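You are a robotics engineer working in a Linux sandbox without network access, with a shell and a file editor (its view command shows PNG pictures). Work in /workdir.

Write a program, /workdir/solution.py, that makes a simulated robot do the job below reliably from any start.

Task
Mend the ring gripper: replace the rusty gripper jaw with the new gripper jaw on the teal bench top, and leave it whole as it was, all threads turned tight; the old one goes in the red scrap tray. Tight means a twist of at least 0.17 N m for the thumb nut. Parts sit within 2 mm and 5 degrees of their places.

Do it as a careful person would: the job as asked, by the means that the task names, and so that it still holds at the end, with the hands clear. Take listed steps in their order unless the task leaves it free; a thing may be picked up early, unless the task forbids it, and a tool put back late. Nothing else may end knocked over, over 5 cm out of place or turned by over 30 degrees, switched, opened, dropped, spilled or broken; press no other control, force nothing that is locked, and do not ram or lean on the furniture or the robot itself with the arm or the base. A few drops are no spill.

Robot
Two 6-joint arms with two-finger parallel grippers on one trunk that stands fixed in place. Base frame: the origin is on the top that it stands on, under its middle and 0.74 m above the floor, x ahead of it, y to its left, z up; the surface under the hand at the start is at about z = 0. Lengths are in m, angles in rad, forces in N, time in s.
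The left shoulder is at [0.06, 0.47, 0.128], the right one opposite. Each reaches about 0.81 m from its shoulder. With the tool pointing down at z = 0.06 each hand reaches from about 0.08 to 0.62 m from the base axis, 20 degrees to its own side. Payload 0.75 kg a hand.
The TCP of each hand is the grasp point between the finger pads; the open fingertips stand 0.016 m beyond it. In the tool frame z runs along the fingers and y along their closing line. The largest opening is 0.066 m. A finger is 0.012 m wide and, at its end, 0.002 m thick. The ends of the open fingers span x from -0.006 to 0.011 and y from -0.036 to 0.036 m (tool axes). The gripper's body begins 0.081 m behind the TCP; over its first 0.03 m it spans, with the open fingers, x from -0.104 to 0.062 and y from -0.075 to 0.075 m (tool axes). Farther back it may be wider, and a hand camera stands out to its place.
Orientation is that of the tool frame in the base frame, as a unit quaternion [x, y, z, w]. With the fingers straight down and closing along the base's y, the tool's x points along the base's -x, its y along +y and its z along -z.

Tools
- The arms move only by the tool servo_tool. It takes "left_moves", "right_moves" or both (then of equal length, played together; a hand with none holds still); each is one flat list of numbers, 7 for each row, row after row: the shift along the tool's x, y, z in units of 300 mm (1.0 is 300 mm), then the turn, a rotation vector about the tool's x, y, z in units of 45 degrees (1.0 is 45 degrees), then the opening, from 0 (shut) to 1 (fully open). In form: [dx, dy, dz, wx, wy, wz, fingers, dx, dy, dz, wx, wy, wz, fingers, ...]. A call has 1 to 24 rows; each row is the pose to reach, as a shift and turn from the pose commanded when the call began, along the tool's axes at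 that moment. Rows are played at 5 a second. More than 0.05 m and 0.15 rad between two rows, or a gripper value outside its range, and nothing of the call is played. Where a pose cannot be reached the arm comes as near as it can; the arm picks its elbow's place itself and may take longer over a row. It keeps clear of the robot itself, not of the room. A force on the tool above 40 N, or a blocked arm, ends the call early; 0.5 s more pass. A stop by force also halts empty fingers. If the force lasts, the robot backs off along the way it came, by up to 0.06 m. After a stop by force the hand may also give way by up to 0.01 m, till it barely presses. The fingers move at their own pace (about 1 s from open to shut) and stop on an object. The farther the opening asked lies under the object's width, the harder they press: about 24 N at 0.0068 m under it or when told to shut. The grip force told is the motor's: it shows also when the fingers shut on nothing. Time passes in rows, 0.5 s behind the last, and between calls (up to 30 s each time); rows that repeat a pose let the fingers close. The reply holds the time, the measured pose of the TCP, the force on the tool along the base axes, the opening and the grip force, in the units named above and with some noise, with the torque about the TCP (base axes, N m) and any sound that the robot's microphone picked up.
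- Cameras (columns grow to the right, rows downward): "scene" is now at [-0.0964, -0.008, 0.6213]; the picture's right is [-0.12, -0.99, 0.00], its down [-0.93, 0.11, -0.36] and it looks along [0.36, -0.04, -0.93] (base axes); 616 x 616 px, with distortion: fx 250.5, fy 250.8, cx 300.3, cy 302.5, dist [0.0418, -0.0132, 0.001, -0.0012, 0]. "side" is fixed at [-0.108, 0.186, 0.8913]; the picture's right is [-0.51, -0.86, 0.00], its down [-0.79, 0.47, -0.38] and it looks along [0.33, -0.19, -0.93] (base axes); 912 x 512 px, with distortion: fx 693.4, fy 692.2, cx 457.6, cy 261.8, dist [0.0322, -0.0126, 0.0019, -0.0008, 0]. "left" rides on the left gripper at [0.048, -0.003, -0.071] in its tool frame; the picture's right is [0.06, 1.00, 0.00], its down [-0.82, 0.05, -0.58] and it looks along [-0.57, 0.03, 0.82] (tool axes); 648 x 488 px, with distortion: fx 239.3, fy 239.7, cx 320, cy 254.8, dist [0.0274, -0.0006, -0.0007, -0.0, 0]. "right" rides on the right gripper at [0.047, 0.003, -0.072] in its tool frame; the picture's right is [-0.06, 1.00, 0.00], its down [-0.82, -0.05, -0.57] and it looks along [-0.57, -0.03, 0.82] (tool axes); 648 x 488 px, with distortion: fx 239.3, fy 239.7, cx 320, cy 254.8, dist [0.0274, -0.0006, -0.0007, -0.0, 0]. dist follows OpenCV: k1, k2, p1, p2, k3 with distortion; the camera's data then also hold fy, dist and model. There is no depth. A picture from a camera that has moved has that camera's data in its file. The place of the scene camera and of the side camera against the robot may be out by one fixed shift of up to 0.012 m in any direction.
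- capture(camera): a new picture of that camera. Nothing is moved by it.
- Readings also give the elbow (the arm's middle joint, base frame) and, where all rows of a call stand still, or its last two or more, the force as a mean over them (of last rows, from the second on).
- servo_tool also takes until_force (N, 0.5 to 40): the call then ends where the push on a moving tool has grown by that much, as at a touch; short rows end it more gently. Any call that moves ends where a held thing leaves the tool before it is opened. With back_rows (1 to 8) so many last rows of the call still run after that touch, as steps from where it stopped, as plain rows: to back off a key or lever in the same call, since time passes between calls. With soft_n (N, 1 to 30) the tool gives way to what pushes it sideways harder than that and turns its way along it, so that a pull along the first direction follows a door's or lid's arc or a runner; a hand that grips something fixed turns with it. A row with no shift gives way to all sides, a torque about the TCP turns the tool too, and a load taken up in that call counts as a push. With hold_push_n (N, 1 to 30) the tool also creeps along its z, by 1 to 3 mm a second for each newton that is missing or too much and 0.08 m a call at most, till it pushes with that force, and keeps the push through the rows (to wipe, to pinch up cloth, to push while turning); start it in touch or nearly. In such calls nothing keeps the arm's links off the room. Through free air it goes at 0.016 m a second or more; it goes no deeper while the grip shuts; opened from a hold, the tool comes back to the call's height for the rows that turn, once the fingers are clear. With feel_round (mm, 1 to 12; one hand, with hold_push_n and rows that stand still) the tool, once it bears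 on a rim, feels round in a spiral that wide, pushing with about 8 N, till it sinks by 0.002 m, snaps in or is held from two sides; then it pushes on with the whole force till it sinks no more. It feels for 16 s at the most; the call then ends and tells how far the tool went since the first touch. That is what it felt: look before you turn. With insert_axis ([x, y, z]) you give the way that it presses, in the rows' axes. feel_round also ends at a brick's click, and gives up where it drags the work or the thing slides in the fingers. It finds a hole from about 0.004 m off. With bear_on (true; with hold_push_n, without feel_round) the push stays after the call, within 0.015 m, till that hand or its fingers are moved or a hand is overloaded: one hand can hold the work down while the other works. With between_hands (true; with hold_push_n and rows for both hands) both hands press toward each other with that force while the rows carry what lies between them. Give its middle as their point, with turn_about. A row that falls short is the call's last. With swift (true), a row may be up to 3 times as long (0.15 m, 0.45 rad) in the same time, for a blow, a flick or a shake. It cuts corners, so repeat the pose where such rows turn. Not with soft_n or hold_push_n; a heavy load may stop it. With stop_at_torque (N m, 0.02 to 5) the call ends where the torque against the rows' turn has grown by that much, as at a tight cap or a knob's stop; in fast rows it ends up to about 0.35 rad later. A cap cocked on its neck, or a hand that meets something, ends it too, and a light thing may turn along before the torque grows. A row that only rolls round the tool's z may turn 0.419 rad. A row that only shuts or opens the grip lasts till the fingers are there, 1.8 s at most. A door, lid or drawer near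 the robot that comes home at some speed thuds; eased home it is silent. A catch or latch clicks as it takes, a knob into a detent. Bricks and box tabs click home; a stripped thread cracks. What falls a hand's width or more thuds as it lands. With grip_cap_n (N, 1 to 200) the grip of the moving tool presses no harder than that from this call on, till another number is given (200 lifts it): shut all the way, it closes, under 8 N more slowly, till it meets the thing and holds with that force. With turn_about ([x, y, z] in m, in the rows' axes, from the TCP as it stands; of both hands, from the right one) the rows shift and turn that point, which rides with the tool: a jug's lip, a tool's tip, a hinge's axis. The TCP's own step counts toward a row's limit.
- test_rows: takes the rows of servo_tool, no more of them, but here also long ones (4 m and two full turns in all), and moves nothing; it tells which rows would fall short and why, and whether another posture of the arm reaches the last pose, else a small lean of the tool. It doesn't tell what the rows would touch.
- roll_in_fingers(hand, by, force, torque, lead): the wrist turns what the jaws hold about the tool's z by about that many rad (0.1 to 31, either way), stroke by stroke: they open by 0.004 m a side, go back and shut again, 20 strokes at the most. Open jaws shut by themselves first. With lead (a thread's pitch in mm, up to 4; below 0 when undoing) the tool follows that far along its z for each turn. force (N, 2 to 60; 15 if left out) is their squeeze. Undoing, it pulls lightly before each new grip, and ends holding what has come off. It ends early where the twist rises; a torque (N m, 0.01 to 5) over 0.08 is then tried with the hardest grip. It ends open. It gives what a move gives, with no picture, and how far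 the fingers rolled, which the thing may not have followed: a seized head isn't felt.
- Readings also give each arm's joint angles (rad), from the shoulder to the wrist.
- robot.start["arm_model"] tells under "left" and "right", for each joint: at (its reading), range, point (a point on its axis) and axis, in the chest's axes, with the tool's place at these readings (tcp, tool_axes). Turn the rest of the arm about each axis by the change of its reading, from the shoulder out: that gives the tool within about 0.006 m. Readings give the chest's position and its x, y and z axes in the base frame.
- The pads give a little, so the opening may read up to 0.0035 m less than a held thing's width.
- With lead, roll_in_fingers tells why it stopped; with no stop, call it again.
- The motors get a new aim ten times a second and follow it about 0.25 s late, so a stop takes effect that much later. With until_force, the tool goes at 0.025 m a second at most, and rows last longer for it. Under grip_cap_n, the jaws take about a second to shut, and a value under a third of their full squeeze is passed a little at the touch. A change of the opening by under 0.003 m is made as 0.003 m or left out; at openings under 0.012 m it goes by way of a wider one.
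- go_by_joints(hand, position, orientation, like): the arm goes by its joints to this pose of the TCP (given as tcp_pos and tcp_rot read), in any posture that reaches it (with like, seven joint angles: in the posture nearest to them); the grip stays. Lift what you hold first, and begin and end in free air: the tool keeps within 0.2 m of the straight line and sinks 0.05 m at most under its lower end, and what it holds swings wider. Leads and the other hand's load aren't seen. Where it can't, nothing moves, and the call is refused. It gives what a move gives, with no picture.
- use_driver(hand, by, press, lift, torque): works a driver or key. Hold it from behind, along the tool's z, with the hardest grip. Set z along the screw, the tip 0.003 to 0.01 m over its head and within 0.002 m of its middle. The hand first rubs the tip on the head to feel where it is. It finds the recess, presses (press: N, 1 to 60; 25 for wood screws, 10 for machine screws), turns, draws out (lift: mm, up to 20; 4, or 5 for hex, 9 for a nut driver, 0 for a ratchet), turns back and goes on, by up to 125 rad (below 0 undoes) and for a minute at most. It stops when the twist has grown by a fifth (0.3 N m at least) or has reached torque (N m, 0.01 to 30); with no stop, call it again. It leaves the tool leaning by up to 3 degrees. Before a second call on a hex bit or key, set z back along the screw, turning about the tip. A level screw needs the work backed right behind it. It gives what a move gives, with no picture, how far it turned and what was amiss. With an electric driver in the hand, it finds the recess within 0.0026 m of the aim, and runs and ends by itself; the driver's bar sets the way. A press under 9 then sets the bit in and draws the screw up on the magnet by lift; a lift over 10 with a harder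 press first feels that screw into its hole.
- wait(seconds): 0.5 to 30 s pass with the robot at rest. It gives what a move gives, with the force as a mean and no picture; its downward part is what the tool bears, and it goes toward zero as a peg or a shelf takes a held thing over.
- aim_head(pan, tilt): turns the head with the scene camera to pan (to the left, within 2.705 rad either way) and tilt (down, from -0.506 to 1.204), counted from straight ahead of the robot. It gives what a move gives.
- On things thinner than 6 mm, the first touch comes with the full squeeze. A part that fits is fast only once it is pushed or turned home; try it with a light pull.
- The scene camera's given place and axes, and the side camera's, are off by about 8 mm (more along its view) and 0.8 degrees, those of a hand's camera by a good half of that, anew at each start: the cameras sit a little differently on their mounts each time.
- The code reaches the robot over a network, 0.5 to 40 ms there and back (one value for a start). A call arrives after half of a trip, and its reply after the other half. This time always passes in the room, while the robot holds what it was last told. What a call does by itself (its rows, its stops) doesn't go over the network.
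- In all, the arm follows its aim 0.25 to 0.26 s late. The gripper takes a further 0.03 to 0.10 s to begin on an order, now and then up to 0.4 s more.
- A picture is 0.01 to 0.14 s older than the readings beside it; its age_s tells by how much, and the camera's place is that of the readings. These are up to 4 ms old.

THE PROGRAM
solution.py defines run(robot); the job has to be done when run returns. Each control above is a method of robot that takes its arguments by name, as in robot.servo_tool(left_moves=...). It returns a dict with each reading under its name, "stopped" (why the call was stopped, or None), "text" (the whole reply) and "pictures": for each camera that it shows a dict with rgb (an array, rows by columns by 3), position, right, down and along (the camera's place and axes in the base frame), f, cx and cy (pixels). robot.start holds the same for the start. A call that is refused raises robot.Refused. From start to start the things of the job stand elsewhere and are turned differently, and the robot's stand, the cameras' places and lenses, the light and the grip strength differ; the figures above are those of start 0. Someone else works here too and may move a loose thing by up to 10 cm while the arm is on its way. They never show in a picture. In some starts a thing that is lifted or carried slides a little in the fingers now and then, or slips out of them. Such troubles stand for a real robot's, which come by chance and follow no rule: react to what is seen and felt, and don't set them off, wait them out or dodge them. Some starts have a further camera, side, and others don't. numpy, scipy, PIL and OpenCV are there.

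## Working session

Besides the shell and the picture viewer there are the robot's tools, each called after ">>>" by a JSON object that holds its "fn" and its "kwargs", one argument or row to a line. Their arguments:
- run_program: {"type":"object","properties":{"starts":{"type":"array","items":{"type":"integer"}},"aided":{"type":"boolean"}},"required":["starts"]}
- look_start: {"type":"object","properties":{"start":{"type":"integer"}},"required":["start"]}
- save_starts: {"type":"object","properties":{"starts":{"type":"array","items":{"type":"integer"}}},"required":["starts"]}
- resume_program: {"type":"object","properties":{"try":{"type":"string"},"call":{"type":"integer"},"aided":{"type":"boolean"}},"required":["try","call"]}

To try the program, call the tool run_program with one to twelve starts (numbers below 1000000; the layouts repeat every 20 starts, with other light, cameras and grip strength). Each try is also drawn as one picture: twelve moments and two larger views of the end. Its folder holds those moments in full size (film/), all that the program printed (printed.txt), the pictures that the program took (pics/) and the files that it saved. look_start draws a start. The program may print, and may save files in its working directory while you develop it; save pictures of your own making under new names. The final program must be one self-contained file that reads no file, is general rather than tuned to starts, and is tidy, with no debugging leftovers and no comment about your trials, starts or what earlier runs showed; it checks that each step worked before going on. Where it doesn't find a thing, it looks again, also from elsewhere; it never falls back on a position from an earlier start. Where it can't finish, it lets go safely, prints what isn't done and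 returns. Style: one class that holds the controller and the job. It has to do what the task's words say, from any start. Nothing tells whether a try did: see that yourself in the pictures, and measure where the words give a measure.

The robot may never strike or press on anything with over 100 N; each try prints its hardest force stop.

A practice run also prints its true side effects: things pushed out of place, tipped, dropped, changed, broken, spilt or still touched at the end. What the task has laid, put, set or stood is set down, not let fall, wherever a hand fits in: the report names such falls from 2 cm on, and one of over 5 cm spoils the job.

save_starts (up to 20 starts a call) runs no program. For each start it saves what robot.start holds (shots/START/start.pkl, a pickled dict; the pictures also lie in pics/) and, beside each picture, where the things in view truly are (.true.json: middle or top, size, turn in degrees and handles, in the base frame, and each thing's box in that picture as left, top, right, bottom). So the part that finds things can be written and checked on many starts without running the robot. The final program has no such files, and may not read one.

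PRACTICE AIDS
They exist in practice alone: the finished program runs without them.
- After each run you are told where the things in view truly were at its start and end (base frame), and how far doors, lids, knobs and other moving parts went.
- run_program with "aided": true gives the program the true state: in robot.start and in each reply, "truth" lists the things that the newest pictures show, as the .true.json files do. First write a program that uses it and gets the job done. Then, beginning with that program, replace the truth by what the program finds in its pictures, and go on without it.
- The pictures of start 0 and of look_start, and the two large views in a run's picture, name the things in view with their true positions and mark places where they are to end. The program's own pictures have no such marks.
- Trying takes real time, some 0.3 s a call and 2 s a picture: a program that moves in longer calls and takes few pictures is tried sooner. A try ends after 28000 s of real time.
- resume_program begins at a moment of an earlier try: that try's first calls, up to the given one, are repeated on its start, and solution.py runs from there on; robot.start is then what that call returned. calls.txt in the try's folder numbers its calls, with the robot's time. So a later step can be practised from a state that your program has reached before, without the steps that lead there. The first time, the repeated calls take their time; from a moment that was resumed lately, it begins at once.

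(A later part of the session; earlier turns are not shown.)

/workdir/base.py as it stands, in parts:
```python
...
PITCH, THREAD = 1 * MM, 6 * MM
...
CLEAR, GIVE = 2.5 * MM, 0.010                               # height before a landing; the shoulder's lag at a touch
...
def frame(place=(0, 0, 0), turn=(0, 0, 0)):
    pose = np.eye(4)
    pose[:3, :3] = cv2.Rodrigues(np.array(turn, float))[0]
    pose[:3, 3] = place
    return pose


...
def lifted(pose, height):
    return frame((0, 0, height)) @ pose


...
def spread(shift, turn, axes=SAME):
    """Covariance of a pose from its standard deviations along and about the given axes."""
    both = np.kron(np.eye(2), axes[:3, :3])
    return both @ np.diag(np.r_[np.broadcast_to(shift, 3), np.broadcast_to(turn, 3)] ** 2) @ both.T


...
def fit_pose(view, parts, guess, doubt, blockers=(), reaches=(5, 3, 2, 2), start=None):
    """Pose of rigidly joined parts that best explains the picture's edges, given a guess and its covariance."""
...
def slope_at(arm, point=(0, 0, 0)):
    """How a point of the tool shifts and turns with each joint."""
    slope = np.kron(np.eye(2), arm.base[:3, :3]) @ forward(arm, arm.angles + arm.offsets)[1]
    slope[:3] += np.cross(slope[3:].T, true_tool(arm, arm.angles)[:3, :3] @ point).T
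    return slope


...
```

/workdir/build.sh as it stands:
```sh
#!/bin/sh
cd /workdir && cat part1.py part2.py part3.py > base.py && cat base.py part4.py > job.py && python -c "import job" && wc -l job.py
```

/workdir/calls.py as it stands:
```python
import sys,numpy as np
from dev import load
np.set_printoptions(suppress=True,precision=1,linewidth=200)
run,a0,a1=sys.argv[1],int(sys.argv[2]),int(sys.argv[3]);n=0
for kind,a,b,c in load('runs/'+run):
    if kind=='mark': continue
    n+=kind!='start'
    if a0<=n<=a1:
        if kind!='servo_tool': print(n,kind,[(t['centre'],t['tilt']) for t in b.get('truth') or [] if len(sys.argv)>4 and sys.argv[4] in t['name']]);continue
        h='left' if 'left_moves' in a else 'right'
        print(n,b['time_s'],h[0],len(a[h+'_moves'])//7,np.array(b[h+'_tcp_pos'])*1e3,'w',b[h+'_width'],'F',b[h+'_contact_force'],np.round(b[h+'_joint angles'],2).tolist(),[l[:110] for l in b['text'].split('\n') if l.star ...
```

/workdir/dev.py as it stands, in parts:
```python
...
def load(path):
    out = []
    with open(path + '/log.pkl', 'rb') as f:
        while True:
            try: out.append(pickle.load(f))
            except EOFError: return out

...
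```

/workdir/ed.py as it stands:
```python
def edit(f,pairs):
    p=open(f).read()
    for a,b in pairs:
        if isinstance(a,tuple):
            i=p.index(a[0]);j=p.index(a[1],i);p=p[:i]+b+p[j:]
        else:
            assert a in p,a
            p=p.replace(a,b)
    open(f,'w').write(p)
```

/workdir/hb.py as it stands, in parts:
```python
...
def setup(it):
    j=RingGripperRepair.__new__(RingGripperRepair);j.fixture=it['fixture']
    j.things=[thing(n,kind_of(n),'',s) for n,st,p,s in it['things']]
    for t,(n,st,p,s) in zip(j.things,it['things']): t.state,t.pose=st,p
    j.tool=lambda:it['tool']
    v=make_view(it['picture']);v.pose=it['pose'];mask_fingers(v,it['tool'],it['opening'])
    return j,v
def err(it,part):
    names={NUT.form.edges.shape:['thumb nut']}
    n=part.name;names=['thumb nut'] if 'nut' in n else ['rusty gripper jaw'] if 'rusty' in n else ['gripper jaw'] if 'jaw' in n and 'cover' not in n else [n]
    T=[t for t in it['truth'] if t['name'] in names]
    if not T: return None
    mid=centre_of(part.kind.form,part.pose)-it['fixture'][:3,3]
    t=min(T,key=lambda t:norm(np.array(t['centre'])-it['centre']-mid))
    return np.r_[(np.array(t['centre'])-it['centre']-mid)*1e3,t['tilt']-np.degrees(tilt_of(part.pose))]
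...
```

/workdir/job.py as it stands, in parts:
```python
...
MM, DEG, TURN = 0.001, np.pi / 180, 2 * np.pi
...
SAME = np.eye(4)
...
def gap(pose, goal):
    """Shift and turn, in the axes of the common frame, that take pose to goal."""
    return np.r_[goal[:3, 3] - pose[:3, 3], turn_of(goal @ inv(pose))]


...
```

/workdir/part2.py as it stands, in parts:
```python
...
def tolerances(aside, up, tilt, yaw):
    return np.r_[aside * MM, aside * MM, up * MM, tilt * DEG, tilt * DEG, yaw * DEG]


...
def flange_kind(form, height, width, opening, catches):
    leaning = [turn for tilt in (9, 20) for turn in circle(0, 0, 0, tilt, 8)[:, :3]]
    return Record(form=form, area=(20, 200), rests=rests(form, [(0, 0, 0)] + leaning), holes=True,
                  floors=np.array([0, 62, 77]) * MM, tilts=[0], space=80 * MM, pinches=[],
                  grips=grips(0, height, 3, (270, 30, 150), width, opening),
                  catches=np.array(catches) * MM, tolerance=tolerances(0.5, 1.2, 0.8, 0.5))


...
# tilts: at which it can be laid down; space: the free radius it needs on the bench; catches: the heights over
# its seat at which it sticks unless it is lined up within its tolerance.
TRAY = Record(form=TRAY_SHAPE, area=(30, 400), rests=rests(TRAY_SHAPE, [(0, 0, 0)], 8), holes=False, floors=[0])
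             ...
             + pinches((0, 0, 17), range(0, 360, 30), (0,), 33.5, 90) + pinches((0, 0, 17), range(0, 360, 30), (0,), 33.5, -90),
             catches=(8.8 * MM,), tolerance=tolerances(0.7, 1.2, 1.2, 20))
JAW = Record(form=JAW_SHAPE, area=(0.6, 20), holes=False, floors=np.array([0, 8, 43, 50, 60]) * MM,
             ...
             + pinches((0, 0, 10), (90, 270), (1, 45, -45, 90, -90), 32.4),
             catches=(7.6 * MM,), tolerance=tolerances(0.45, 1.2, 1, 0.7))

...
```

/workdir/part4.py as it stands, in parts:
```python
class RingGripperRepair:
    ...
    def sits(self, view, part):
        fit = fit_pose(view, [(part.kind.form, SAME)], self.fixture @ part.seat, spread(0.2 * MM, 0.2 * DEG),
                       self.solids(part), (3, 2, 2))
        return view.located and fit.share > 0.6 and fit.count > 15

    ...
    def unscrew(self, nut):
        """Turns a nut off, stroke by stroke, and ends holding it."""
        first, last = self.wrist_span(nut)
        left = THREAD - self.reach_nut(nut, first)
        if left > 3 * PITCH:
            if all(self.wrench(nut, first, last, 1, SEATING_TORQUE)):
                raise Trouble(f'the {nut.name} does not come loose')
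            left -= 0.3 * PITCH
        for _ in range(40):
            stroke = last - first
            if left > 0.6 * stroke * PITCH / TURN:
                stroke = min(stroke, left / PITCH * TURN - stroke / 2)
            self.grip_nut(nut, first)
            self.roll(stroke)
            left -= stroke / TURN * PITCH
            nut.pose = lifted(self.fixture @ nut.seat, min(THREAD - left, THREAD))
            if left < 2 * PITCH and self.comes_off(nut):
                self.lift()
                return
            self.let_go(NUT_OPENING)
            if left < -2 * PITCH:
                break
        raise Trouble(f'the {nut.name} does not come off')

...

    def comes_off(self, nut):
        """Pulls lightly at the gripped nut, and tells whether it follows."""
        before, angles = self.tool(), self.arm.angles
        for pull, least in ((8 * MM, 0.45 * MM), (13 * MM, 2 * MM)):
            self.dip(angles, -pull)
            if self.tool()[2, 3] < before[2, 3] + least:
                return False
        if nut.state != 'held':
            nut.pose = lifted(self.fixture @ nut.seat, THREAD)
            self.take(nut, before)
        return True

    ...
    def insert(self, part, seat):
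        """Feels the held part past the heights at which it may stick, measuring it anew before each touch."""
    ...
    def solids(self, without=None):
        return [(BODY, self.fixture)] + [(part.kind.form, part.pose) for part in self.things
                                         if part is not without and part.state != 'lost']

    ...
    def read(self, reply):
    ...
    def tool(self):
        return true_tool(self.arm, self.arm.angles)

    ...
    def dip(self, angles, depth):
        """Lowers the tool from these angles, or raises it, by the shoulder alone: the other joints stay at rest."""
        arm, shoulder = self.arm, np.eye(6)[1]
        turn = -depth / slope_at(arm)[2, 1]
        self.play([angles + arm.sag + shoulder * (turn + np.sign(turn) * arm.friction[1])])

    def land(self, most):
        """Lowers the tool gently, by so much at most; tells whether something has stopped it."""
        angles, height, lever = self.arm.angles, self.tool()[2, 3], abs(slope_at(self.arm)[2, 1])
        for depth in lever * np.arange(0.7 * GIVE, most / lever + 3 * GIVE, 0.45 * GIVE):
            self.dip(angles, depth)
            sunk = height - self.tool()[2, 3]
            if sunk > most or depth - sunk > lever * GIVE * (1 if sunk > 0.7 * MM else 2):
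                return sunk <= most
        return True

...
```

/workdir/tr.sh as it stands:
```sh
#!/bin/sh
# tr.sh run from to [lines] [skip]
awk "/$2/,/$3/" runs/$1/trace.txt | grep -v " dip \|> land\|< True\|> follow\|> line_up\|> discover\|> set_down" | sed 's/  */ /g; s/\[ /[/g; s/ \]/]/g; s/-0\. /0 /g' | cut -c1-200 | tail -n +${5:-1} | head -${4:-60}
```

```bash
cd /workdir && python calls.py 038_start112 414 426 jaw 2>/dev/null | cut -c1-200 | head -20; awk '$1>=142 && $1<=187' runs/038_start116/trace.txt | grep dip | cut -c1-150
cat > sb.py <<'EOF'
"""sits benchmark"""
from hb import *
from dev import load
import glob,re,os,multiprocessing as mp
def items(d):
    want=[];n=None
    for l in open(d+'/trace.txt'):
        m=re.search(r'look#(\d+)',l)
        if m: n=int(m[1])
        m=re.search(r'> sits \. (.*)',l)
        if m: want.append((n,m[1].strip()))
    L=load(d);centre=[np.r_[t['centre'][:2],0] for t in L[0][2]['truth'] if t['name']=='guard ring'][0];I=[]
    for kind,a,b,c in L:
        if kind=='capture': last=b
        elif kind=='mark' and a=='look':
            for n,name in set(want):
                if n==b['n']: I.append(dict(b,picture=last['pictures'][b['hand']],truth=last.get('truth'),centre=centre,name=name,run=d[5:]))
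    return I
def variants(j,v,part,seat):
    out=[]
    for shift,turn in ((.2,(.2,.2,.2)),((.5,.5,.2),(.2,.2,.8)),((.7,.7,.3),(.5,.5,1.2))):
        f=fit_pose(v,[(part.kind.form,SAME)],seat,spread(np.array(shift)*MM,np.radians(turn)),j.solids(part),(3,2,2))
        g=gap(seat,f.pose);out.append((f.share,f.count,norm(g[:2])*1e3,g[2]*1e3,np.degrees(norm(g[3:5])),np.degrees(g[5])))
    return out
def one(d):
    R=[];rng=np.random.default_rng(0)
    for it in items(d):
        j,v=setup(it)
        for part in [t for t in j.things if t.name==it['name']]:
            seat=j.fixture@part.seat;part.pose=seat;e=err(it,part)
            if e is None: continue
            a=rng.uniform(0,6.28)
            R.append((it['run'],it['n'],part.name,e,variants(j,v,part,seat),variants(j,v,part,lifted(seat,-3*MM)),variants(j,v,part,seat@frame(turn=(6*DEG*np.cos(a),6*DEG*np.sin(a),0)))))
    return R
if __name__=='__main__':
    R=sum(mp.Pool(2).map(one,sorted(glob.glob('runs/038_*')+glob.glob('runs/029_start10[0-689]')),1),[])
    pickle.dump(R,open('/tmp/sb.pkl','wb'));print(len(R))
EOF
time python sb.py
```

```text
414 580.0 l 1 [252.6  10.5  64.3] w 0.0132 F [-3.2, 8.7, 3.5] [1.2, 0.57, 0.0, 1.29, -0.07, 1.29, 2.74] []
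415 580.7 l 1 [252.6  10.4  64.3] w 0.0132 F [-4.2, 15.0, 2.9] [1.2, 0.57, 0.0, 1.29, -0.07, 1.29, 2.74] []
416 capture [([0.25, 0.004, 0.068], 1), ([0.272, 0.043, 0.066], 0), ([0.228, 0.043, 0.066], 0), ([0.296, 0.261, 0.012], 0), ([0.194, -0.158, 0.028], 0)]
417 581.6 l 1 [252.6  10.3  64.3] w 0.0132 F [2.0, -5.1, -1.1] [1.2, 0.57, 0.0, 1.29, -0.07, 1.29, 2.74] []
418 582.9 l 2 [252.7  10.1  64.4] w 0.038 F [2.6, -5.9, 0.0] [1.2, 0.57, 0.0, 1.29, -0.07, 1.29, 2.74] []
419 584.5 l 5 [253.4  10.  100.6] w 0.038 F [-1.5, 2.8, -7.7] [1.2, 0.54, 0.0, 1.22, -0.07, 1.38, 2.74] []
420 capture [([0.25, 0.0, 0.069], 14), ([0.272, 0.043, 0.066], 0), ([0.228, 0.043, 0.066], 0), ([0.296, 0.261, 0.012], 0), ([0.194, -0.158, 0.028], 0)]
421 585.3 l 1 [253.    9.9 120.4] w 0.038 F [-0.4, 2.3, -7.5] [1.2, 0.52, 0.0, 1.18, -0.07, 1.44, 2.74] []
422 590.6 l 24 [264.1   6.  123.2] w 0.038 F [-8.1, 18.4, -5.8] [1.18, 0.55, 0.0, 1.12, -0.07, 1.48, 0.37] []
423 596.0 l 24 [273.7   1.5 123.7] w 0.038 F [-1.3, 0.7, 2.6] [1.17, 0.59, 0.0, 1.05, -0.07, 1.51, -2.0] []
424 597.5 l 2 [273.9   1.5 123.6] w 0.066 F [-2.0, 3.7, -1.0] [1.17, 0.59, 0.0, 1.05, -0.07, 1.51, -2.0] []
425 capture [([0.25, 0.0, 0.069], 14), ([0.272, 0.043, 0.066], 0), ([0.228, 0.043, 0.066], 0), ([0.296, 0.261, 0.012], 0), ([0.194, -0.158, 0.028], 0)]
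426 599.8 l 2 [274.1   1.5 123.4] w 0.028 F [-2.6, 4.3, 0.2] [1.17, 0.59, 0.0, 1.05, -0.07, 1.51, -2.0] []
 143  228.4    dip -8.0 moved [-0.2  0.1 -0.1] F [ 4.9 12.8 -8.3] sag [-3. -5.  0. 10.  1.  0.] fr 16
 150  239.3    dip -8.0 moved [-0.2  0.1 -0.1] F [  0.1   3.1 -11.5] sag [-3. -5.  2.  9.  1. -6.] fr 16
 156  250.0    dip -8.0 moved [-0.2 -0.2  0.1] F [ 0.5 -0.8 -4.9] sag [-3. -5.  2.  9.  1.  0.] fr 16
 163  262.0    dip -8.0 moved [-0.1  0.1  0.4] F [ 4.   8.1 -3.8] sag [-3. -5.  1. 10. -0. -5.] fr 16
 169  272.9    dip -8.0 moved [-0.2 -0.1 -0. ] F [ 0.3  0.7 -8.4] sag [-3. -5.  1. 10. -0.  0.] fr 16
 184  300.2    dip -8.0 moved [-0.   0.2  5.2] F [ 3.2  7.3 -3.9] sag [ -3. -13.   5.   8.  -3.  -5.] fr 19
 185  301.0    dip -13.0 moved [-0.2  0.5 11.4] F [ 3.2  9.7 -2.7] sag [ -3. -13.   5.   8.  -3.  -5.] fr 19
378
real	0m19.483s
user	0m34.742s
sys	0m2.175s
```

```bash
cd /workdir && cat > co.py <<'EOF'
import re,glob,sys,numpy as np
from dev import load
R=[]
for d in sorted(sum([glob.glob(f'runs/{r}_*') for r in sys.argv[1:]],[])):
    if '029_start107' in d: continue
    C=[x for x in load(d) if x[0]!='mark'];T=open(d+'/trace.txt').read().split('\n')
    for i,l in enumerate(T):
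        if '> comes_off' in l:
            dips=[];k=i+1
            while 'dip' in T[k]: dips.append((int(T[k].split()[0]),float(re.search(r'moved \[(.*?)\]',T[k])[1].split()[2])));k+=1
            if not dips: continue
            kind,a,b,c=C[dips[0][0]];h='left' if 'left_moves' in a else 'right'
            lever=np.hypot(b[h+'_tcp_pos'][0]-.06,abs(b[h+'_tcp_pos'][1]-(.47 if h=='left' else -.47)))
            R.append((lever,'True' in T[k],[x[1] for x in dips],d[5:]))
for lo,hi in ((0,.36),(.36,.41),(.41,.45),(.45,.49),(.49,.6)):
    S=[r for r in R if lo<=r[0]<hi]
    print(lo,hi,'off: first',np.round(sorted(r[2][0] for r in S if r[1]),1).tolist()[:12],'second',np.round(sorted(r[2][1] for r in S if r[1]),1).tolist()[:8])
    print('   on: n',sum(not r[1] for r in S),'first',np.round(sorted((r[2][0] for r in S if not r[1]),reverse=True),1).tolist()[:8],'second',[r[2][1] for r in S if not r[1] and len(r[2])>1])
EOF
python co.py 029 038; python - <<'EOF'
import pickle,numpy as np
R=pickle.load(open('/tmp/sb.pkl','rb'))
good=[r for r in R if np.linalg.norm(r[3][:3])<1.9 and abs(r[3][3])<3]
print(len(R),len(good))
for kind in ('new jaw','jaw cover','guard ring','thumb nut','jaw'):
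    G=[r for r in good if (r[2]==kind or kind=='thumb nut' and kind in r[2])]
    print(kind,len(G))
    for k in range(3):
        def ok(x): return x[0]>.6 and x[1]>15 and x[2]<1.6 and x[3]<1.5 and x[4]<3
        print('  v',k,'pos',np.mean([ok(r[4][k]) for r in G]).round(2),'raised3',np.mean([ok(r[5][k]) for r in G]).round(2),'tilt6',np.mean([ok(r[6][k]) for r in G]).round(2),'share pct',np.percentile([r[4][k][0] for r in G],[2,10,50]).round(2),'shift',np.percentile([r[4][k][2] for r in G],[50,90,98]).round(1),'neg shift',np.percentile([r[5][k][2] for r in G],[10,50]).round(1),'neg rise',np.percentile([r[5][k][3] for r in G],[10,50]).round(1),'pos rise',np.percentile([r[4][k][3] for r in G],[50,90,98]).round(1))
print([(r[0],r[1],r[2],r[3].round(1).tolist(),[round(x[0],2) for x in r[4]]) for r in R if not(np.linalg.norm(r[3][:3])<1.9 and abs(r[3][3])<3)])
EOF
```

```text
0 0.36 off: first [5.4, 8.5, 9.2] second [11.3, 12.4, 13.9]
   on: n 11 first [0.1, 0.0, -0.0, -0.0, -0.0, -0.0, 0.0, -0.0] second []
0.36 0.41 off: first [3.9, 5.2, 5.7, 6.0, 6.2, 6.5, 6.8, 7.0, 7.4, 7.6, 7.6, 7.7] second [10.7, 10.8, 10.8, 10.9, 11.0, 11.2, 11.3, 11.4]
   on: n 44 first [0.4, 0.4, 0.3, 0.3, 0.3, 0.3, 0.3, 0.2] second []
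0.41 0.45 off: first [2.9, 3.0, 3.4, 3.9, 4.5, 4.6, 5.0, 5.3, 5.5, 5.8, 6.5, 6.5] second [8.4, 8.6, 9.1, 9.5, 9.9, 10.0, 10.1, 10.3]
   on: n 78 first [0.4, 0.3, 0.3, 0.2, 0.2, 0.2, 0.2, 0.2] second []
0.45 0.49 off: first [2.5, 3.0, 3.1, 3.4, 3.4, 3.5, 3.7, 3.7, 4.3, 4.6, 4.7, 4.7] second [7.4, 7.6, 7.6, 8.0, 8.6, 8.8, 9.0, 9.2]
   on: n 81 first [0.6, 0.4, 0.4, 0.3, 0.3, 0.3, 0.3, 0.2] second [0.6]
0.49 0.6 off: first [1.5, 2.6, 6.5, 7.1, 7.2, 7.6, 8.0, 16.0] second [6.5, 6.8, 8.2, 9.9, 11.9, 12.2, 13.9, 18.7]
   on: n 27 first [0.4, 0.2, 0.2, 0.2, 0.2, 0.2, 0.2, 0.1] second []
378 376
new jaw 62
  v 0 pos 0.89 raised3 0.63 tilt6 0.02 share pct [0.55 0.6  0.76] shift [0.2 0.3 0.4] neg shift [0.4 0.6] neg rise [-0.1  0.3] pos rise [-0.   0.1  0.1]
  v 1 pos 0.94 raised3 0.81 tilt6 0.06 share pct [0.55 0.65 0.76] shift [0.3 0.4 0.5] neg shift [0.6 1.1] neg rise [-0.   0.1] pos rise [-0.   0.   0.1]
  v 2 pos 0.98 raised3 0.85 tilt6 0.1 share pct [0.62 0.67 0.78] shift [0.3 0.5 0.7] neg shift [0.6 1.1] neg rise [-0.   0.2] pos rise [-0.   0.1  0.1]
jaw cover 42
  v 0 pos 1.0 raised3 0.02 tilt6 0.0 share pct [0.7  0.73 0.81] shift [0.5 0.7 0.8] neg shift [0.2 0.4] neg rise [0.3 0.7] pos rise [0.1 0.2 0.3]
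  v 1 pos 1.0 raised3 0.05 tilt6 0.0 share pct [0.73 0.73 0.83] shift [0.6 0.8 0.9] neg shift [0.2 0.7] neg rise [0.3 0.6] pos rise [0.1 0.2 0.3]
  v 2 pos 1.0 raised3 0.26 tilt6 0.0 share pct [0.71 0.74 0.83] shift [0.6 0.8 0.9] neg shift [0.3 0.7] neg rise [0.8 1.4] pos rise [0.1 0.3 0.4]
guard ring 62
  v 0 pos 1.0 raised3 0.05 tilt6 0.03 share pct [0.85 0.87 0.94] shift [0.4 0.5 0.6] neg shift [0.1 0.3] neg rise [0.3 0.4] pos rise [0.1 0.3 0.3]
  v 1 pos 1.0 raised3 0.05 tilt6 0.1 share pct [0.85 0.88 0.94] shift [0.4 0.6 0.7] neg shift [0.2 0.6] neg rise [0.2 0.4] pos rise [0.1 0.3 0.3]
  v 2 pos 1.0 raised3 0.39 tilt6 0.19 share pct [0.87 0.89 0.94] shift [0.5 0.6 0.7] neg shift [0.2 0.5] neg rise [0.6 1. ] pos rise [0.1 0.3 0.4]
thumb nut 180
  v 0 pos 1.0 raised3 0.52 tilt6 0.0 share pct [0.73 0.8  0.88] shift [0.1 0.2 0.3] neg shift [0.3 0.5] neg rise [0.1 0.3] pos rise [0.  0.1 0.1]
  v 1 pos 1.0 raised3 0.78 tilt6 0.0 share pct [0.76 0.8  0.89] shift [0.2 0.4 0.5] neg shift [0.6 1.2] neg rise [0.1 0.2] pos rise [-0.   0.   0.1]
  v 2 pos 1.0 raised3 0.8 tilt6 0.01 share pct [0.76 0.81 0.89] shift [0.2 0.4 0.5] neg shift [0.6 1.2] neg rise [0.1 0.3] pos rise [-0.   0.1  0.1]
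jaw 30
  v 0 pos 0.9 raised3 0.73 tilt6 0.07 share pct [0.58 0.65 0.79] shift [0.1 0.1 0.2] neg shift [0.5 0.6] neg rise [0.2 0.3] pos rise [-0.   0.   0.1]
  v 1 pos 0.93 raised3 0.9 tilt6 0.23 share pct [0.58 0.65 0.8 ] shift [0.1 0.2 0.3] neg shift [1.  1.3] neg rise [0.1 0.1] pos rise [-0.   0.1  0.1]
  v 2 pos 0.97 raised3 0.83 tilt6 0.3 share pct [0.6  0.67 0.81] shift [0.1 0.3 0.4] neg shift [0.6 1.1] neg rise [0.1 0.2] pos rise [-0.   0.1  0.2]
[('038_start112', 52, 'new jaw', [0.1, -4.5, 3.0, 14.0], [np.float64(0.57), np.float64(0.55), np.float64(0.54)]), ('038_start112', 53, 'new jaw', [0.1, -4.5, 3.0, 14.0], [np.float64(0.17), np.float64(0.23), np.float64(0.26)])]
```

```bash
cd /workdir && python - <<'EOF'
import sys; sys.path.insert(0,'/workdir')
from ed import edit
edit('/workdir/part2.py',[
("catches=np.array(catches) * MM, tolerance=tolerances(0.5, 1.2, 0.8, 0.5))","catches=np.array(catches) * MM, tolerance=tolerances(0.5, 1.2, 0.8, 0.5),\n                  play=tolerances(0.2, 0.2, 0.2, 0.2))"),
("catches=(8.8 * MM,), tolerance=tolerances(0.7, 1.2, 1.2, 20))","catches=(8.8 * MM,), tolerance=tolerances(0.7, 1.2, 1.2, 20), play=tolerances(0.2, 0.2, 0.2, 0.2))"),
("catches=(7.6 * MM,), tolerance=tolerances(0.45, 1.2, 1, 0.7))","catches=(7.6 * MM,), tolerance=tolerances(0.45, 1.2, 1, 0.7), play=tolerances(0.7, 0.3, 0.5, 1.2))"),
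("# its seat at which it sticks unless it is lined up within its tolerance.","# its seat at which it sticks unless it is lined up within its tolerance; play: how loosely it sits there."),
])
edit('/workdir/part4.py',[
("self.fixture @ part.seat, spread(0.2 * MM, 0.2 * DEG),\n","self.fixture @ part.seat, np.diag(part.kind.play ** 2),\n"),
("""    def comes_off(self, nut):
        \"\"\"Pulls lightly at the gripped nut, and tells whether it follows.\"\"\"
        before, angles = self.tool(), self.arm.angles
        for pull, least in ((8 * MM, 0.45 * MM), (13 * MM, 2 * MM)):
            self.dip(angles, -pull)
""","""    def comes_off(self, nut, effort=1):
        \"\"\"Pulls lightly at the gripped nut, and tells whether it follows.\"\"\"
        before, angles, reach = self.tool(), self.arm.angles, abs(slope_at(self.arm)[2, 1])
        for pull, least in ((2 * GIVE, 0.45 * MM), (3.2 * GIVE, 2 * MM)):
            self.dip(angles, -effort * pull * reach)
"""),
("if left < 2 * PITCH and self.comes_off(nut):","if left < 2 * PITCH and self.comes_off(nut, 1 + max(-left / PITCH, 0) / 2):"),
("""        angles, height, lever = self.arm.angles, self.tool()[2, 3], abs(slope_at(self.arm)[2, 1])
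        for depth in lever * np.arange(0.7 * GIVE, most / lever + 3 * GIVE, 0.45 * GIVE):""","""        angles, height, reach = self.arm.angles, self.tool()[2, 3], abs(slope_at(self.arm)[2, 1])
        for depth in reach * np.arange(0.7 * GIVE, most / reach + 3 * GIVE, 0.45 * GIVE):"""),
("depth - sunk > lever * GIVE","depth - sunk > reach * GIVE"),
])
EOF
./build.sh; ./tr.sh 038_start116 "== screw on the thumb nut 3" "> start_thread" 70 | cut -c1-185
```

```text
1710 job.py
 832 1117.5 == screw on the thumb nut 3
 832 1117.5 > screw_on thumb nut 3
 832 1117.5 > bring thumb nut 3 .
 832 1117.5 > fetch thumb nut 3 .
 833 1119.1 > travel [279.7 -160.1 77.9]
 836 1123.5 look#112 loc=True 0.78/93 corr [0.2 -0.2 0.5 -0.3 0.1 0.]
 836 1123.5 accept thumb nut 3 True 0.80/24 [-45.7 19.9 2.6 8. 21.4 -2.4] at [-16.8 -120.8 1.5 -0.5 23.6 -46.9] true-est [-10.4 3.4 -0.1] yaw 23.0 tilt 72/23
 836 1123.5 TROUBLE Trouble('the thumb nut 3 lies out of the reach of the fingers')
 836 1123.5 > screw_on thumb nut 3
 836 1123.5 > bring thumb nut 3 .
 836 1123.5 > fetch thumb nut 3 .
 836 1123.5 > travel [244.2 -143.4 78.6]
 840 1129.8 look#113 loc=True 0.77/99 corr [-0.5 -0.7 -0.7 0.4 -0.1 0.2]
 840 1129.8 accept thumb nut 3 False 0.57/28 [-46.8 17.4 -7.2 8.3 16.5 -0.1] at [-63.5 -103.4 -5.8 0.4 42.6 -45.3] 
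 840 1129.8 accept thumb nut 3 True 0.83/64 [-39.9 13.4 32.3 63. 143.8 -0.5] at [-56.6 -107.4 33.7 -0.4 179.9 0.1] true-est [0.6 0.4 0.3] yaw 140.0 tilt 180/180
 840 1129.8 TROUBLE Trouble('the thumb nut 3 is not where it was')
 840 1129.8 > screw_on thumb nut 3
 840 1129.8 > bring thumb nut 3 .
 840 1129.8 > fetch thumb nut 3 .
 840 1129.8 > find thumb nut 3
 840 1129.8 > visit [194.8 -125.9 0.] 2.443
 840 1129.8 > travel [210.1 -138.8 133.5]
 844 1136.8 look#114 loc=True 0.75/160 corr [0.3 0.9 0.1 -0.2 -0.1 -0.1]
 844 1136.8 accept thumb nut 3 True 0.77/51 [0.4 0.5 -0.1 -0.1 0.1 -0.] at [-56.2 -106.9 33.6 -0.4 179.9 -0.] true-est [0.2 -0.1 0.4] yaw 140.0 tilt 180/180
 845 1139.0 > travel [198.3 -127.2 67.8]
 848 1142.5 look#115 loc=True 0.77/59 corr [-0.8 -0.1 -0.7 0.1 0.3 0.2]
 848 1142.5 accept thumb nut 3 True 0.74/61 [3.8 -2.6 0 4.5 7.1 0.] at [-52.4 -109.6 33.6 0.4 -172.8 -6.8] true-est [-1.5 1.3 0.2] yaw 140.0 tilt 180/172
 855 1149.2 look#116 loc=False 1.00/8 corr [0. 0. 0. 0. 0 -0.]
 855 1149.2 accept thumb nut 3 True 0.70/53 [-1.3 0.4 0.5 -1.5 -3.1 -0.1] at [-53.7 -109.2 34.2 0.4 -176. -4.6] true-est [-1.2 1.3 -0.2] yaw 140.0 tilt 180/175
 856 1150.4 grip rank 135 lean 50 right [0.8 0.5 2. 0.9 1.2 -2.4]
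 859 1153.5 look#117 loc=True 0.82/42 corr [0.6 -0.3 0.5 0.1 0 -0.1]
 load 0.67/44x5 held [-12.6 0.5 -8.1] tilt [40.9 -0.7] true-est [-2. 1.5 -0.3] yaw 140.0 tilt 180/176
 859 1153.5 > put_aside thumb nut 3 .
 859 1153.5 > travel [182. -161.4 63.5]
 864 1164.5 look#118 loc=True 0.81/83 corr [-0.6 0.5 0 -0.2 -0.2 0.2]
 load 0.74/48x15 held [-17. 0.1 -1.8] tilt [48.5 -0.1] true-est [-0.4 0.9 1.] yaw -165.0 tilt 80/76
 875 1174.7 > leave thumb nut 3
 879 1178.1 look#119 loc=True 0.79/58 corr [0.1 -0.6 0.2 0.1 0. -0.1]
 879 1178.1 accept thumb nut 3 True 0.66/45 [1.6 -2. -9. 4.2 7.1 1.1] at [-55.5 -152.8 1.1 -93.9 -1.1 98.9] true-est [-0.8 1.9 5.8] yaw -168.0 tilt 79/79
 879 1178.1 > fetch thumb nut 3 .
 880 1179.9 > travel [165.2 -154.7 61.2]
 885 1189.9 look#120 loc=True 0.78/66 corr [0 0.3 0.5 0 0. -0.]
 885 1189.9 accept thumb nut 3 True 0.66/51 [1.1 -0.5 -0.6 -0.7 -1. -0.5] at [-54.3 -153.3 0.5 -95.2 -0.6 97.9] true-est [-2. 2.2 6.7] yaw -168.0 tilt 79/81
 895 1199.2 TROUBLE Trouble('something is in the way')
 895 1199.2 > screw_on thumb nut 3
 895 1199.2 > bring thumb nut 3 .
 895 1199.2 > fetch thumb nut 3 .
 895 1199.2 > travel [166.3 -154.8 59.9]
 897 1200.2 look#121 loc=True 0.83/69 corr [0.1 -0.1 0.2 0 0.1 -0.]
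 897 1200.2 accept thumb nut 3 False 0.68/52 [-0.1 -0.9 -0.6 -0.1 0 -0.7] at [-54.5 -154.2 0 -95.1 0.1 97.4] 
 897 1200.2 accept thumb nut 3 True 0.68/55 [-1.7 0.8 5.5 -23.7 16.8 6.2] at [-56. -152.5 6. -97.4 24.3 122.1] true-est [-0.4 1.7 0.2] yaw -168.0 tilt 79/77
 897 1200.2 TROUBLE Trouble('the thumb nut 3 is not where it was')
 897 1200.2 > screw_on thumb nut 3
 897 1200.2 > bring thumb nut 3 .
 897 1200.2 > fetch thumb nut 3 .
 897 1200.2 > find thumb nut 3
 897 1200.2 > visit [195.4 -171. 0.] 2.443
 897 1200.2 > travel [210.7 -183.8 133.5]
 901 1206.2 look#122 loc=True 0.85/114 corr [-0.2 0 -0.8 0. -0.2 0.]
 901 1206.2 accept thumb nut 3 True 0.74/52 [0.8 -0.3 3.7 -5.6 -10.5 -1.6] at [-55.2 -152.7 9.7 -109.6 28.7 111.3] true-est [-1.1 1.3 0.] yaw -168.0 tilt 79/89
 902 1208.8 > travel [164.9 -153.4 63.8]
 905 1212.5 look#123 loc=True 0.66/55 corr [0 0.2 0.3 0 0.2 -0.]
 905 1212.5 accept thumb nut 3 True 0.74/57 [-0.5 0.2 -2.6 4.4 7.7 0.9] at [-55.6 -152.5 7.1 -100.5 25.5 119.1] true-est [-0.7 1.4 0.1] yaw -168.0 tilt 79/80
 912 1218.8 look#124 loc=True 0.80/28 corr [0.3 -0.1 -0.4 0. 0 0.1]
 912 1218.8 accept thumb nut 3 True 0.69/56 [-0.3 0.2 -0.6 1.2 2.3 -0.1] at [-55.9 -152.3 6.5 -97.5 24.8 121.1] true-est [-0.5 1.3 -0.1] yaw -168.0 tilt 79/78
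 916 1222.3 grip rank 45 lean 32 right [1.5 0.3 2. -0.6 1.2 -0.8]
 919 1225.4 look#125 loc=True 0.80/39 corr [0.1 0. -0.2 0. -0.1 -0.1]
 load 0.85/53x15 held [22.2 -0.3 28.8] tilt [-41. 0.6] true-est [-0.8 0.5 0.9] yaw -175.0 tilt 79/78
 919 1225.4 > put_aside thumb nut 3 .
 919 1225.4 > travel [164.5 -142.4 86.]
```

```bash
cd /workdir && ./tr.sh 038_start116 "== screw on the thumb nut 1" "> tighten" 34 | cut -c1-185; echo; ./tr.sh 038_start117 "== screw on the thumb nut 2" "> start_thread" 36 | cut -c1-185
```

```text
 577 765.2 == screw on the thumb nut 1
 577 765.2 > screw_on thumb nut 1
 577 765.2 > bring thumb nut 1 .
 577 765.2 > fetch thumb nut 1 .
 578 766.9 > travel [139.1 -101.8 75.2]
 582 776.3 look#85 loc=True 0.92/36 corr [-0.8 0.3 0 0 0.2 -0.1]
 582 776.3 accept thumb nut 1 True 0.82/58 [-0.5 0.6 1.9 -0.5 0.1 -0.1] at [-111.7 -81.7 -1.9 0.3 -0.4 -0.8] true-est [-0.2 0.8 1.9] yaw 41.0 tilt 0/1
 587 780.7 look#86 loc=True 0.91/30 corr [0. 0.4 -0.2 0 0 -0.1]
 587 780.7 accept thumb nut 1 True 0.91/67 [-0.1 0 1. -0.4 0.7 0.] at [-111.8 -81.8 -0.9 0 0.2 -0.8] true-est [-0.3 0.7 0.9] yaw 41.0 tilt 0/0
 588 781.7 grip rank 0 lean 1 right [1.4 0.3 1.9 -0.1 1. -2.3]
 591 785.0 look#87 loc=True 0.91/32 corr [0.3 -0.2 0.1 0. 0 0.]
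 load 0.84/46x15 held [1.4 -1.3 30.1] tilt [1. 3.5] true-est [-0.2 0.4 1.3] yaw 41.0 tilt 3/3
 591 785.0 > wrist_span thumb nut 1
 591 785.0 < [270. 590.] 
 591 785.0 > start_thread thumb nut 1 4.712 10.3
 591 785.0 > insert thumb nut 1 [251.2 26.5 69.]
 591 785.0 > travel [249.6 25.4 139.1]
 594 789.2 look#88 loc=True 0.80/232 corr [-0.4 -0.5 0.7 0.2 -0.1 0.]
 load 0.85/46x5 held [1.2 -1.2 30.4] tilt [1. 3.6] to seat [-1.5 -0.3 39.8 0.1 0.1 19.2] true-est [0.7 1.3 1.2] yaw 61.0 tilt 0/0
 598 792.2 look#89 loc=True 0.82/195 corr [0.2 0.2 -0.2 0.1 0.1 -0.]
 load 0.81/44x5 held [1.4 -1.1 30.6] tilt [0.4 3.4] to seat [0.9 1.5 13.9 0.7 -0.8 19.] true-est [0.5 0.7 1.1] yaw 61.0 tilt 1/1
 601 793.8 look#90 loc=True 0.76/195 corr [0. 0. -0.1 0 -0.1 0.1]
 load 0.78/43x5 held [1.2 -1.5 30.5] tilt [0.9 3.9] to seat [-0.6 0.4 11.5 0.4 0 21.1] true-est [0.8 0.7 0.5] yaw 63.0 tilt 0/0
 601 793.8 TROUBLE Trouble('the thumb nut 1 has slid in the fingers')
 601 793.8 > screw_on thumb nut 1
 601 793.8 > bring thumb nut 1 .
 601 793.8 > put_aside thumb nut 1 .
 601 793.8 > travel [138.5 -40.9 80.5]
 605 798.1 look#91 loc=True 0.76/107 corr [-0.2 -0.6 -1.2 -0.1 -0.4 -0.]
 load 0.85/47x5 held [1.2 -1.4 30.4] tilt [0.9 3.6] true-est [0.3 2.3 2.2] yaw 62.0 tilt 1/1
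 612 804.2 < False 
 612 804.2 > leave thumb nut 1
 616 808.8 look#92 loc=True 0.82/113 corr [0.4 0.2 -0.1 -0.1 -0.1 -0.1]
 616 808.8 accept thumb nut 1 True 0.79/55 [0.8 0.4 -0.3 -0.1 -0.2 -0.1] at [-110.8 -22.2 -3. -0.4 -0.2 21.3] true-est [-0.1 1.2 3.] yaw 63.0 tilt 0/0

 695 875.5 == screw on the thumb nut 2
 695 875.5 > screw_on thumb nut 2
 695 875.5 > bring thumb nut 2 .
 695 875.5 > fetch thumb nut 2 .
 696 877.1 > travel [180.4 161.1 78.6]
 699 880.8 look#88 loc=True 0.87/74 corr [-0.1 0.2 -0.6 0 -0.1 -0.]
 699 880.8 accept thumb nut 2 False 0.00/0 [0. 0. 0. 0. 0. -0.] at [-70.1 129.6 -0.4 0.2 -0.4 -45.2] 
 699 880.8 accept thumb nut 2 True 0.86/48 [69.3 -0.6 16.9 98.8 -41.9 -103.3] at [-0.7 129. 16.5 -123.8 1.2 128.9] true-est [9.7 -1.4 2.8] yaw -9.0 tilt 60/88
 699 880.8 TROUBLE Trouble('the thumb nut 2 is not where it was')
 699 880.8 > screw_on thumb nut 2
 699 880.8 > bring thumb nut 2 .
 699 880.8 > fetch thumb nut 2 .
 700 882.7 > travel [219.6 160.3 77.]
 704 888.3 look#89 loc=True 0.85/99 corr [0.8 -0.3 0.5 0.2 -0.2 0.1]
 704 888.3 accept thumb nut 2 True 0.61/49 [38.9 -2.1 20.5 0.9 -26.9 -1.1] at [38.2 126.8 37. -149.1 0.8 95.8] true-est [-10.8 -0.6 -12.9] yaw -5.0 tilt 0/114
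 704 888.3 TROUBLE Trouble('the thumb nut 2 lies out of the reach of the fingers')
 704 888.3 > screw_on thumb nut 2
 704 888.3 > bring thumb nut 2 .
 704 888.3 > fetch thumb nut 2 .
 704 888.3 > find thumb nut 2
 704 888.3 > visit [288.6 157.4 0.] 2.443
 704 888.3 > travel [303.9 144.6 133.5]
 709 900.2 look#90 loc=True 0.76/428 corr [0.1 -0.1 0.1 0.2 0.2 -0.2]
 709 900.2 > visit [172.5 -12.4 15.] 2.443
 709 900.2 > travel [187.8 -25.3 133.5]
 711 904.1 look#91 loc=True 0.78/459 corr [-0.1 0 0.7 -0.4 0 0.]
 711 904.1 accept thumb nut 2 False 0.64/21 [-14.1 13.3 -26. -31.6 4.4 156.7] at [24.1 140.1 11. 18.1 90.6 -18.] 
 711 904.1 > visit [265.8 157.2 15.] 2.443
 711 904.1 > travel [281.2 144.4 133.5]
 713 907.6 look#92 loc=True 0.75/475 corr [-0.1 0. 0.5 0.4 0 -0.]
 713 907.6 accept thumb nut 2 True 0.91/59 [-27.4 1.6 -38.5 149.2 -1.3 -95.5] at [10.8 128.4 -1.6 -0.2 -0.2 -0.3] true-est [1.3 -1.5 1.6] yaw -5.0 tilt 0/0
 714 910.5 > travel [260.2 158.6 77.4]
 717 914.4 look#93 loc=True 0.86/84 corr [-0.2 0 -0.2 -0.2 0. 0.1]
 717 914.4 accept thumb nut 2 True 0.94/66 [0.3 -0.3 1.1 0.2 0.1 0.] at [11.1 128.1 -0.4 0. -0.1 -0.3] true-est [1. -1.1 0.4] yaw -5.0 tilt 0/0
 723 919.2 look#94 loc=True 0.77/51 corr [0.2 0.1 -0.5 0. 0. 0.1]
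 723 919.2 accept thumb nut 2 True 0.88/65 [-0.1 0.1 0.1 0.1 0.3 0.] at [11. 128.2 -0.4 0.1 0.2 -0.3] true-est [1. -1.2 0.4] yaw -5.0 tilt 0/0
```

```bash
cd /workdir && awk 'length>120{print FILENAME":"FNR": "$0}' part1.py part2.py part3.py part4.py
```

```text
part2.py:147:         tool = pointing_down(centre_of(form, pose), yaw * DEG) @ frame(turn=(0, lean * DEG, 0)) @ frame((-4 * MM, 0, -9 * MM))
part2.py:149:         holds.append(Record(pose=inv(pose) @ tool, width=span / 2 + 6 * MM, slack=span / 2 - 3 * MM, opening=span + 8 * MM,
part2.py:156:     return [[grounded(form, frame(turn=(0, 0, yaw * DEG)) @ frame(turn=np.radians(turn))) for yaw in range(0, 360, step)]
part2.py:175: LEAFLET = shape([line((0, -210, 0), (0, 210, 0), 2)], boxes=[(0, 30, y, y + 110, 0, 300) for y in range(-220, 220, 110)])
part2.py:200:              + pinches((0, 0, 17), range(0, 360, 30), (0,), 33.5, 90) + pinches((0, 0, 17), range(0, 360, 30), (0,), 33.5, -90),
part4.py:13:         self.nuts = [thing(f'thumb nut {i + 1}', NUT, 'brass', standing(*stud, NUT_SEAT)) for i, stud in enumerate(STUDS)]
part4.py:16:         self.jaws = [thing('jaw', JAW, 'steel', standing(0, 0, JAW_SEAT, slot) @ frame((JAW_RADIUS, 0, 0))) for slot in SLOTS]
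part4.py:24:         steps += [(f'take off the {part.name}', partial(self.take_off, part)) for part in (*self.nuts, self.ring, self.cover)]
part4.py:208:         """Twists a nut till it bears the full torque, or as hard as the fingers can; tells whether it is on its seat."""
part4.py:241:         free = [self.access(self.arm, pointing_down(place, i * step), hand_balls(NUT_OPENING), nut) > MARGIN for i in range(36)]
part4.py:359:         if part.state == 'loose' and not self.over_seat(part, part.pose, 12 * MM) and (part.misses > 3 or len(ways) < 2):
part4.py:440:                 bias = 0.25 * MM * np.sqrt(max(attempt - 1, 0)) * np.array([np.cos(2.4 * attempt), np.sin(2.4 * attempt), 0])
part4.py:478:             guesses = [standing(*place[:2], 0, yaw) for place in patches(view, tinted(view, 'orange'), (15, 200), RING_SEAT)
part4.py:547:             yaws = np.radians([0, 45, -45, 90, -90, 135, -135, 180]) + (np.arctan2(*way[::-1]) if facing is None else facing)
part4.py:587:         ways = [[standing(*place, yaw) @ pose for pose in poses] for place, poses in itertools.product(places, kind.rests)]
part4.py:599:         shapes, others, doubt = [(part.kind.form, SAME)], self.solids(part), self.doubt_about(part.pose, 3 * MM, 4 * DEG)
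part4.py:633:         return corners[:, 2].min() > -7 * MM and distance_to(BODY, placed(inv(self.fixture), corners)).min() > -11 * MM \
part4.py:638:         if fit.share < 0.58 or fit.count < (25 if part.state == 'lost' else 16) or not self.may_be(view, part, fit.pose):
part4.py:700:                       limits=np.array(model['range'])[JOINTS], mount=inv(rest) @ make_view(start['pictures'][hand]).pose,
part4.py:701:                       offsets=np.zeros(6), base=SAME, shift=SAME, doubt=np.diag(errors ** 2), lessons=[], mount_known=False, demand=0.92,
part4.py:736:             poses = (pointing_down(np.r_[self.fixture[:2, 3] - more * way, height if arm.lessons else 0.19], toward + turn * DEG)
part4.py:967:                 count = int(3 * max(norm(steps[:, :3], axis=1).max() / pace, norm(steps[:, 3:], axis=1).max() / 0.135)) + 1
```

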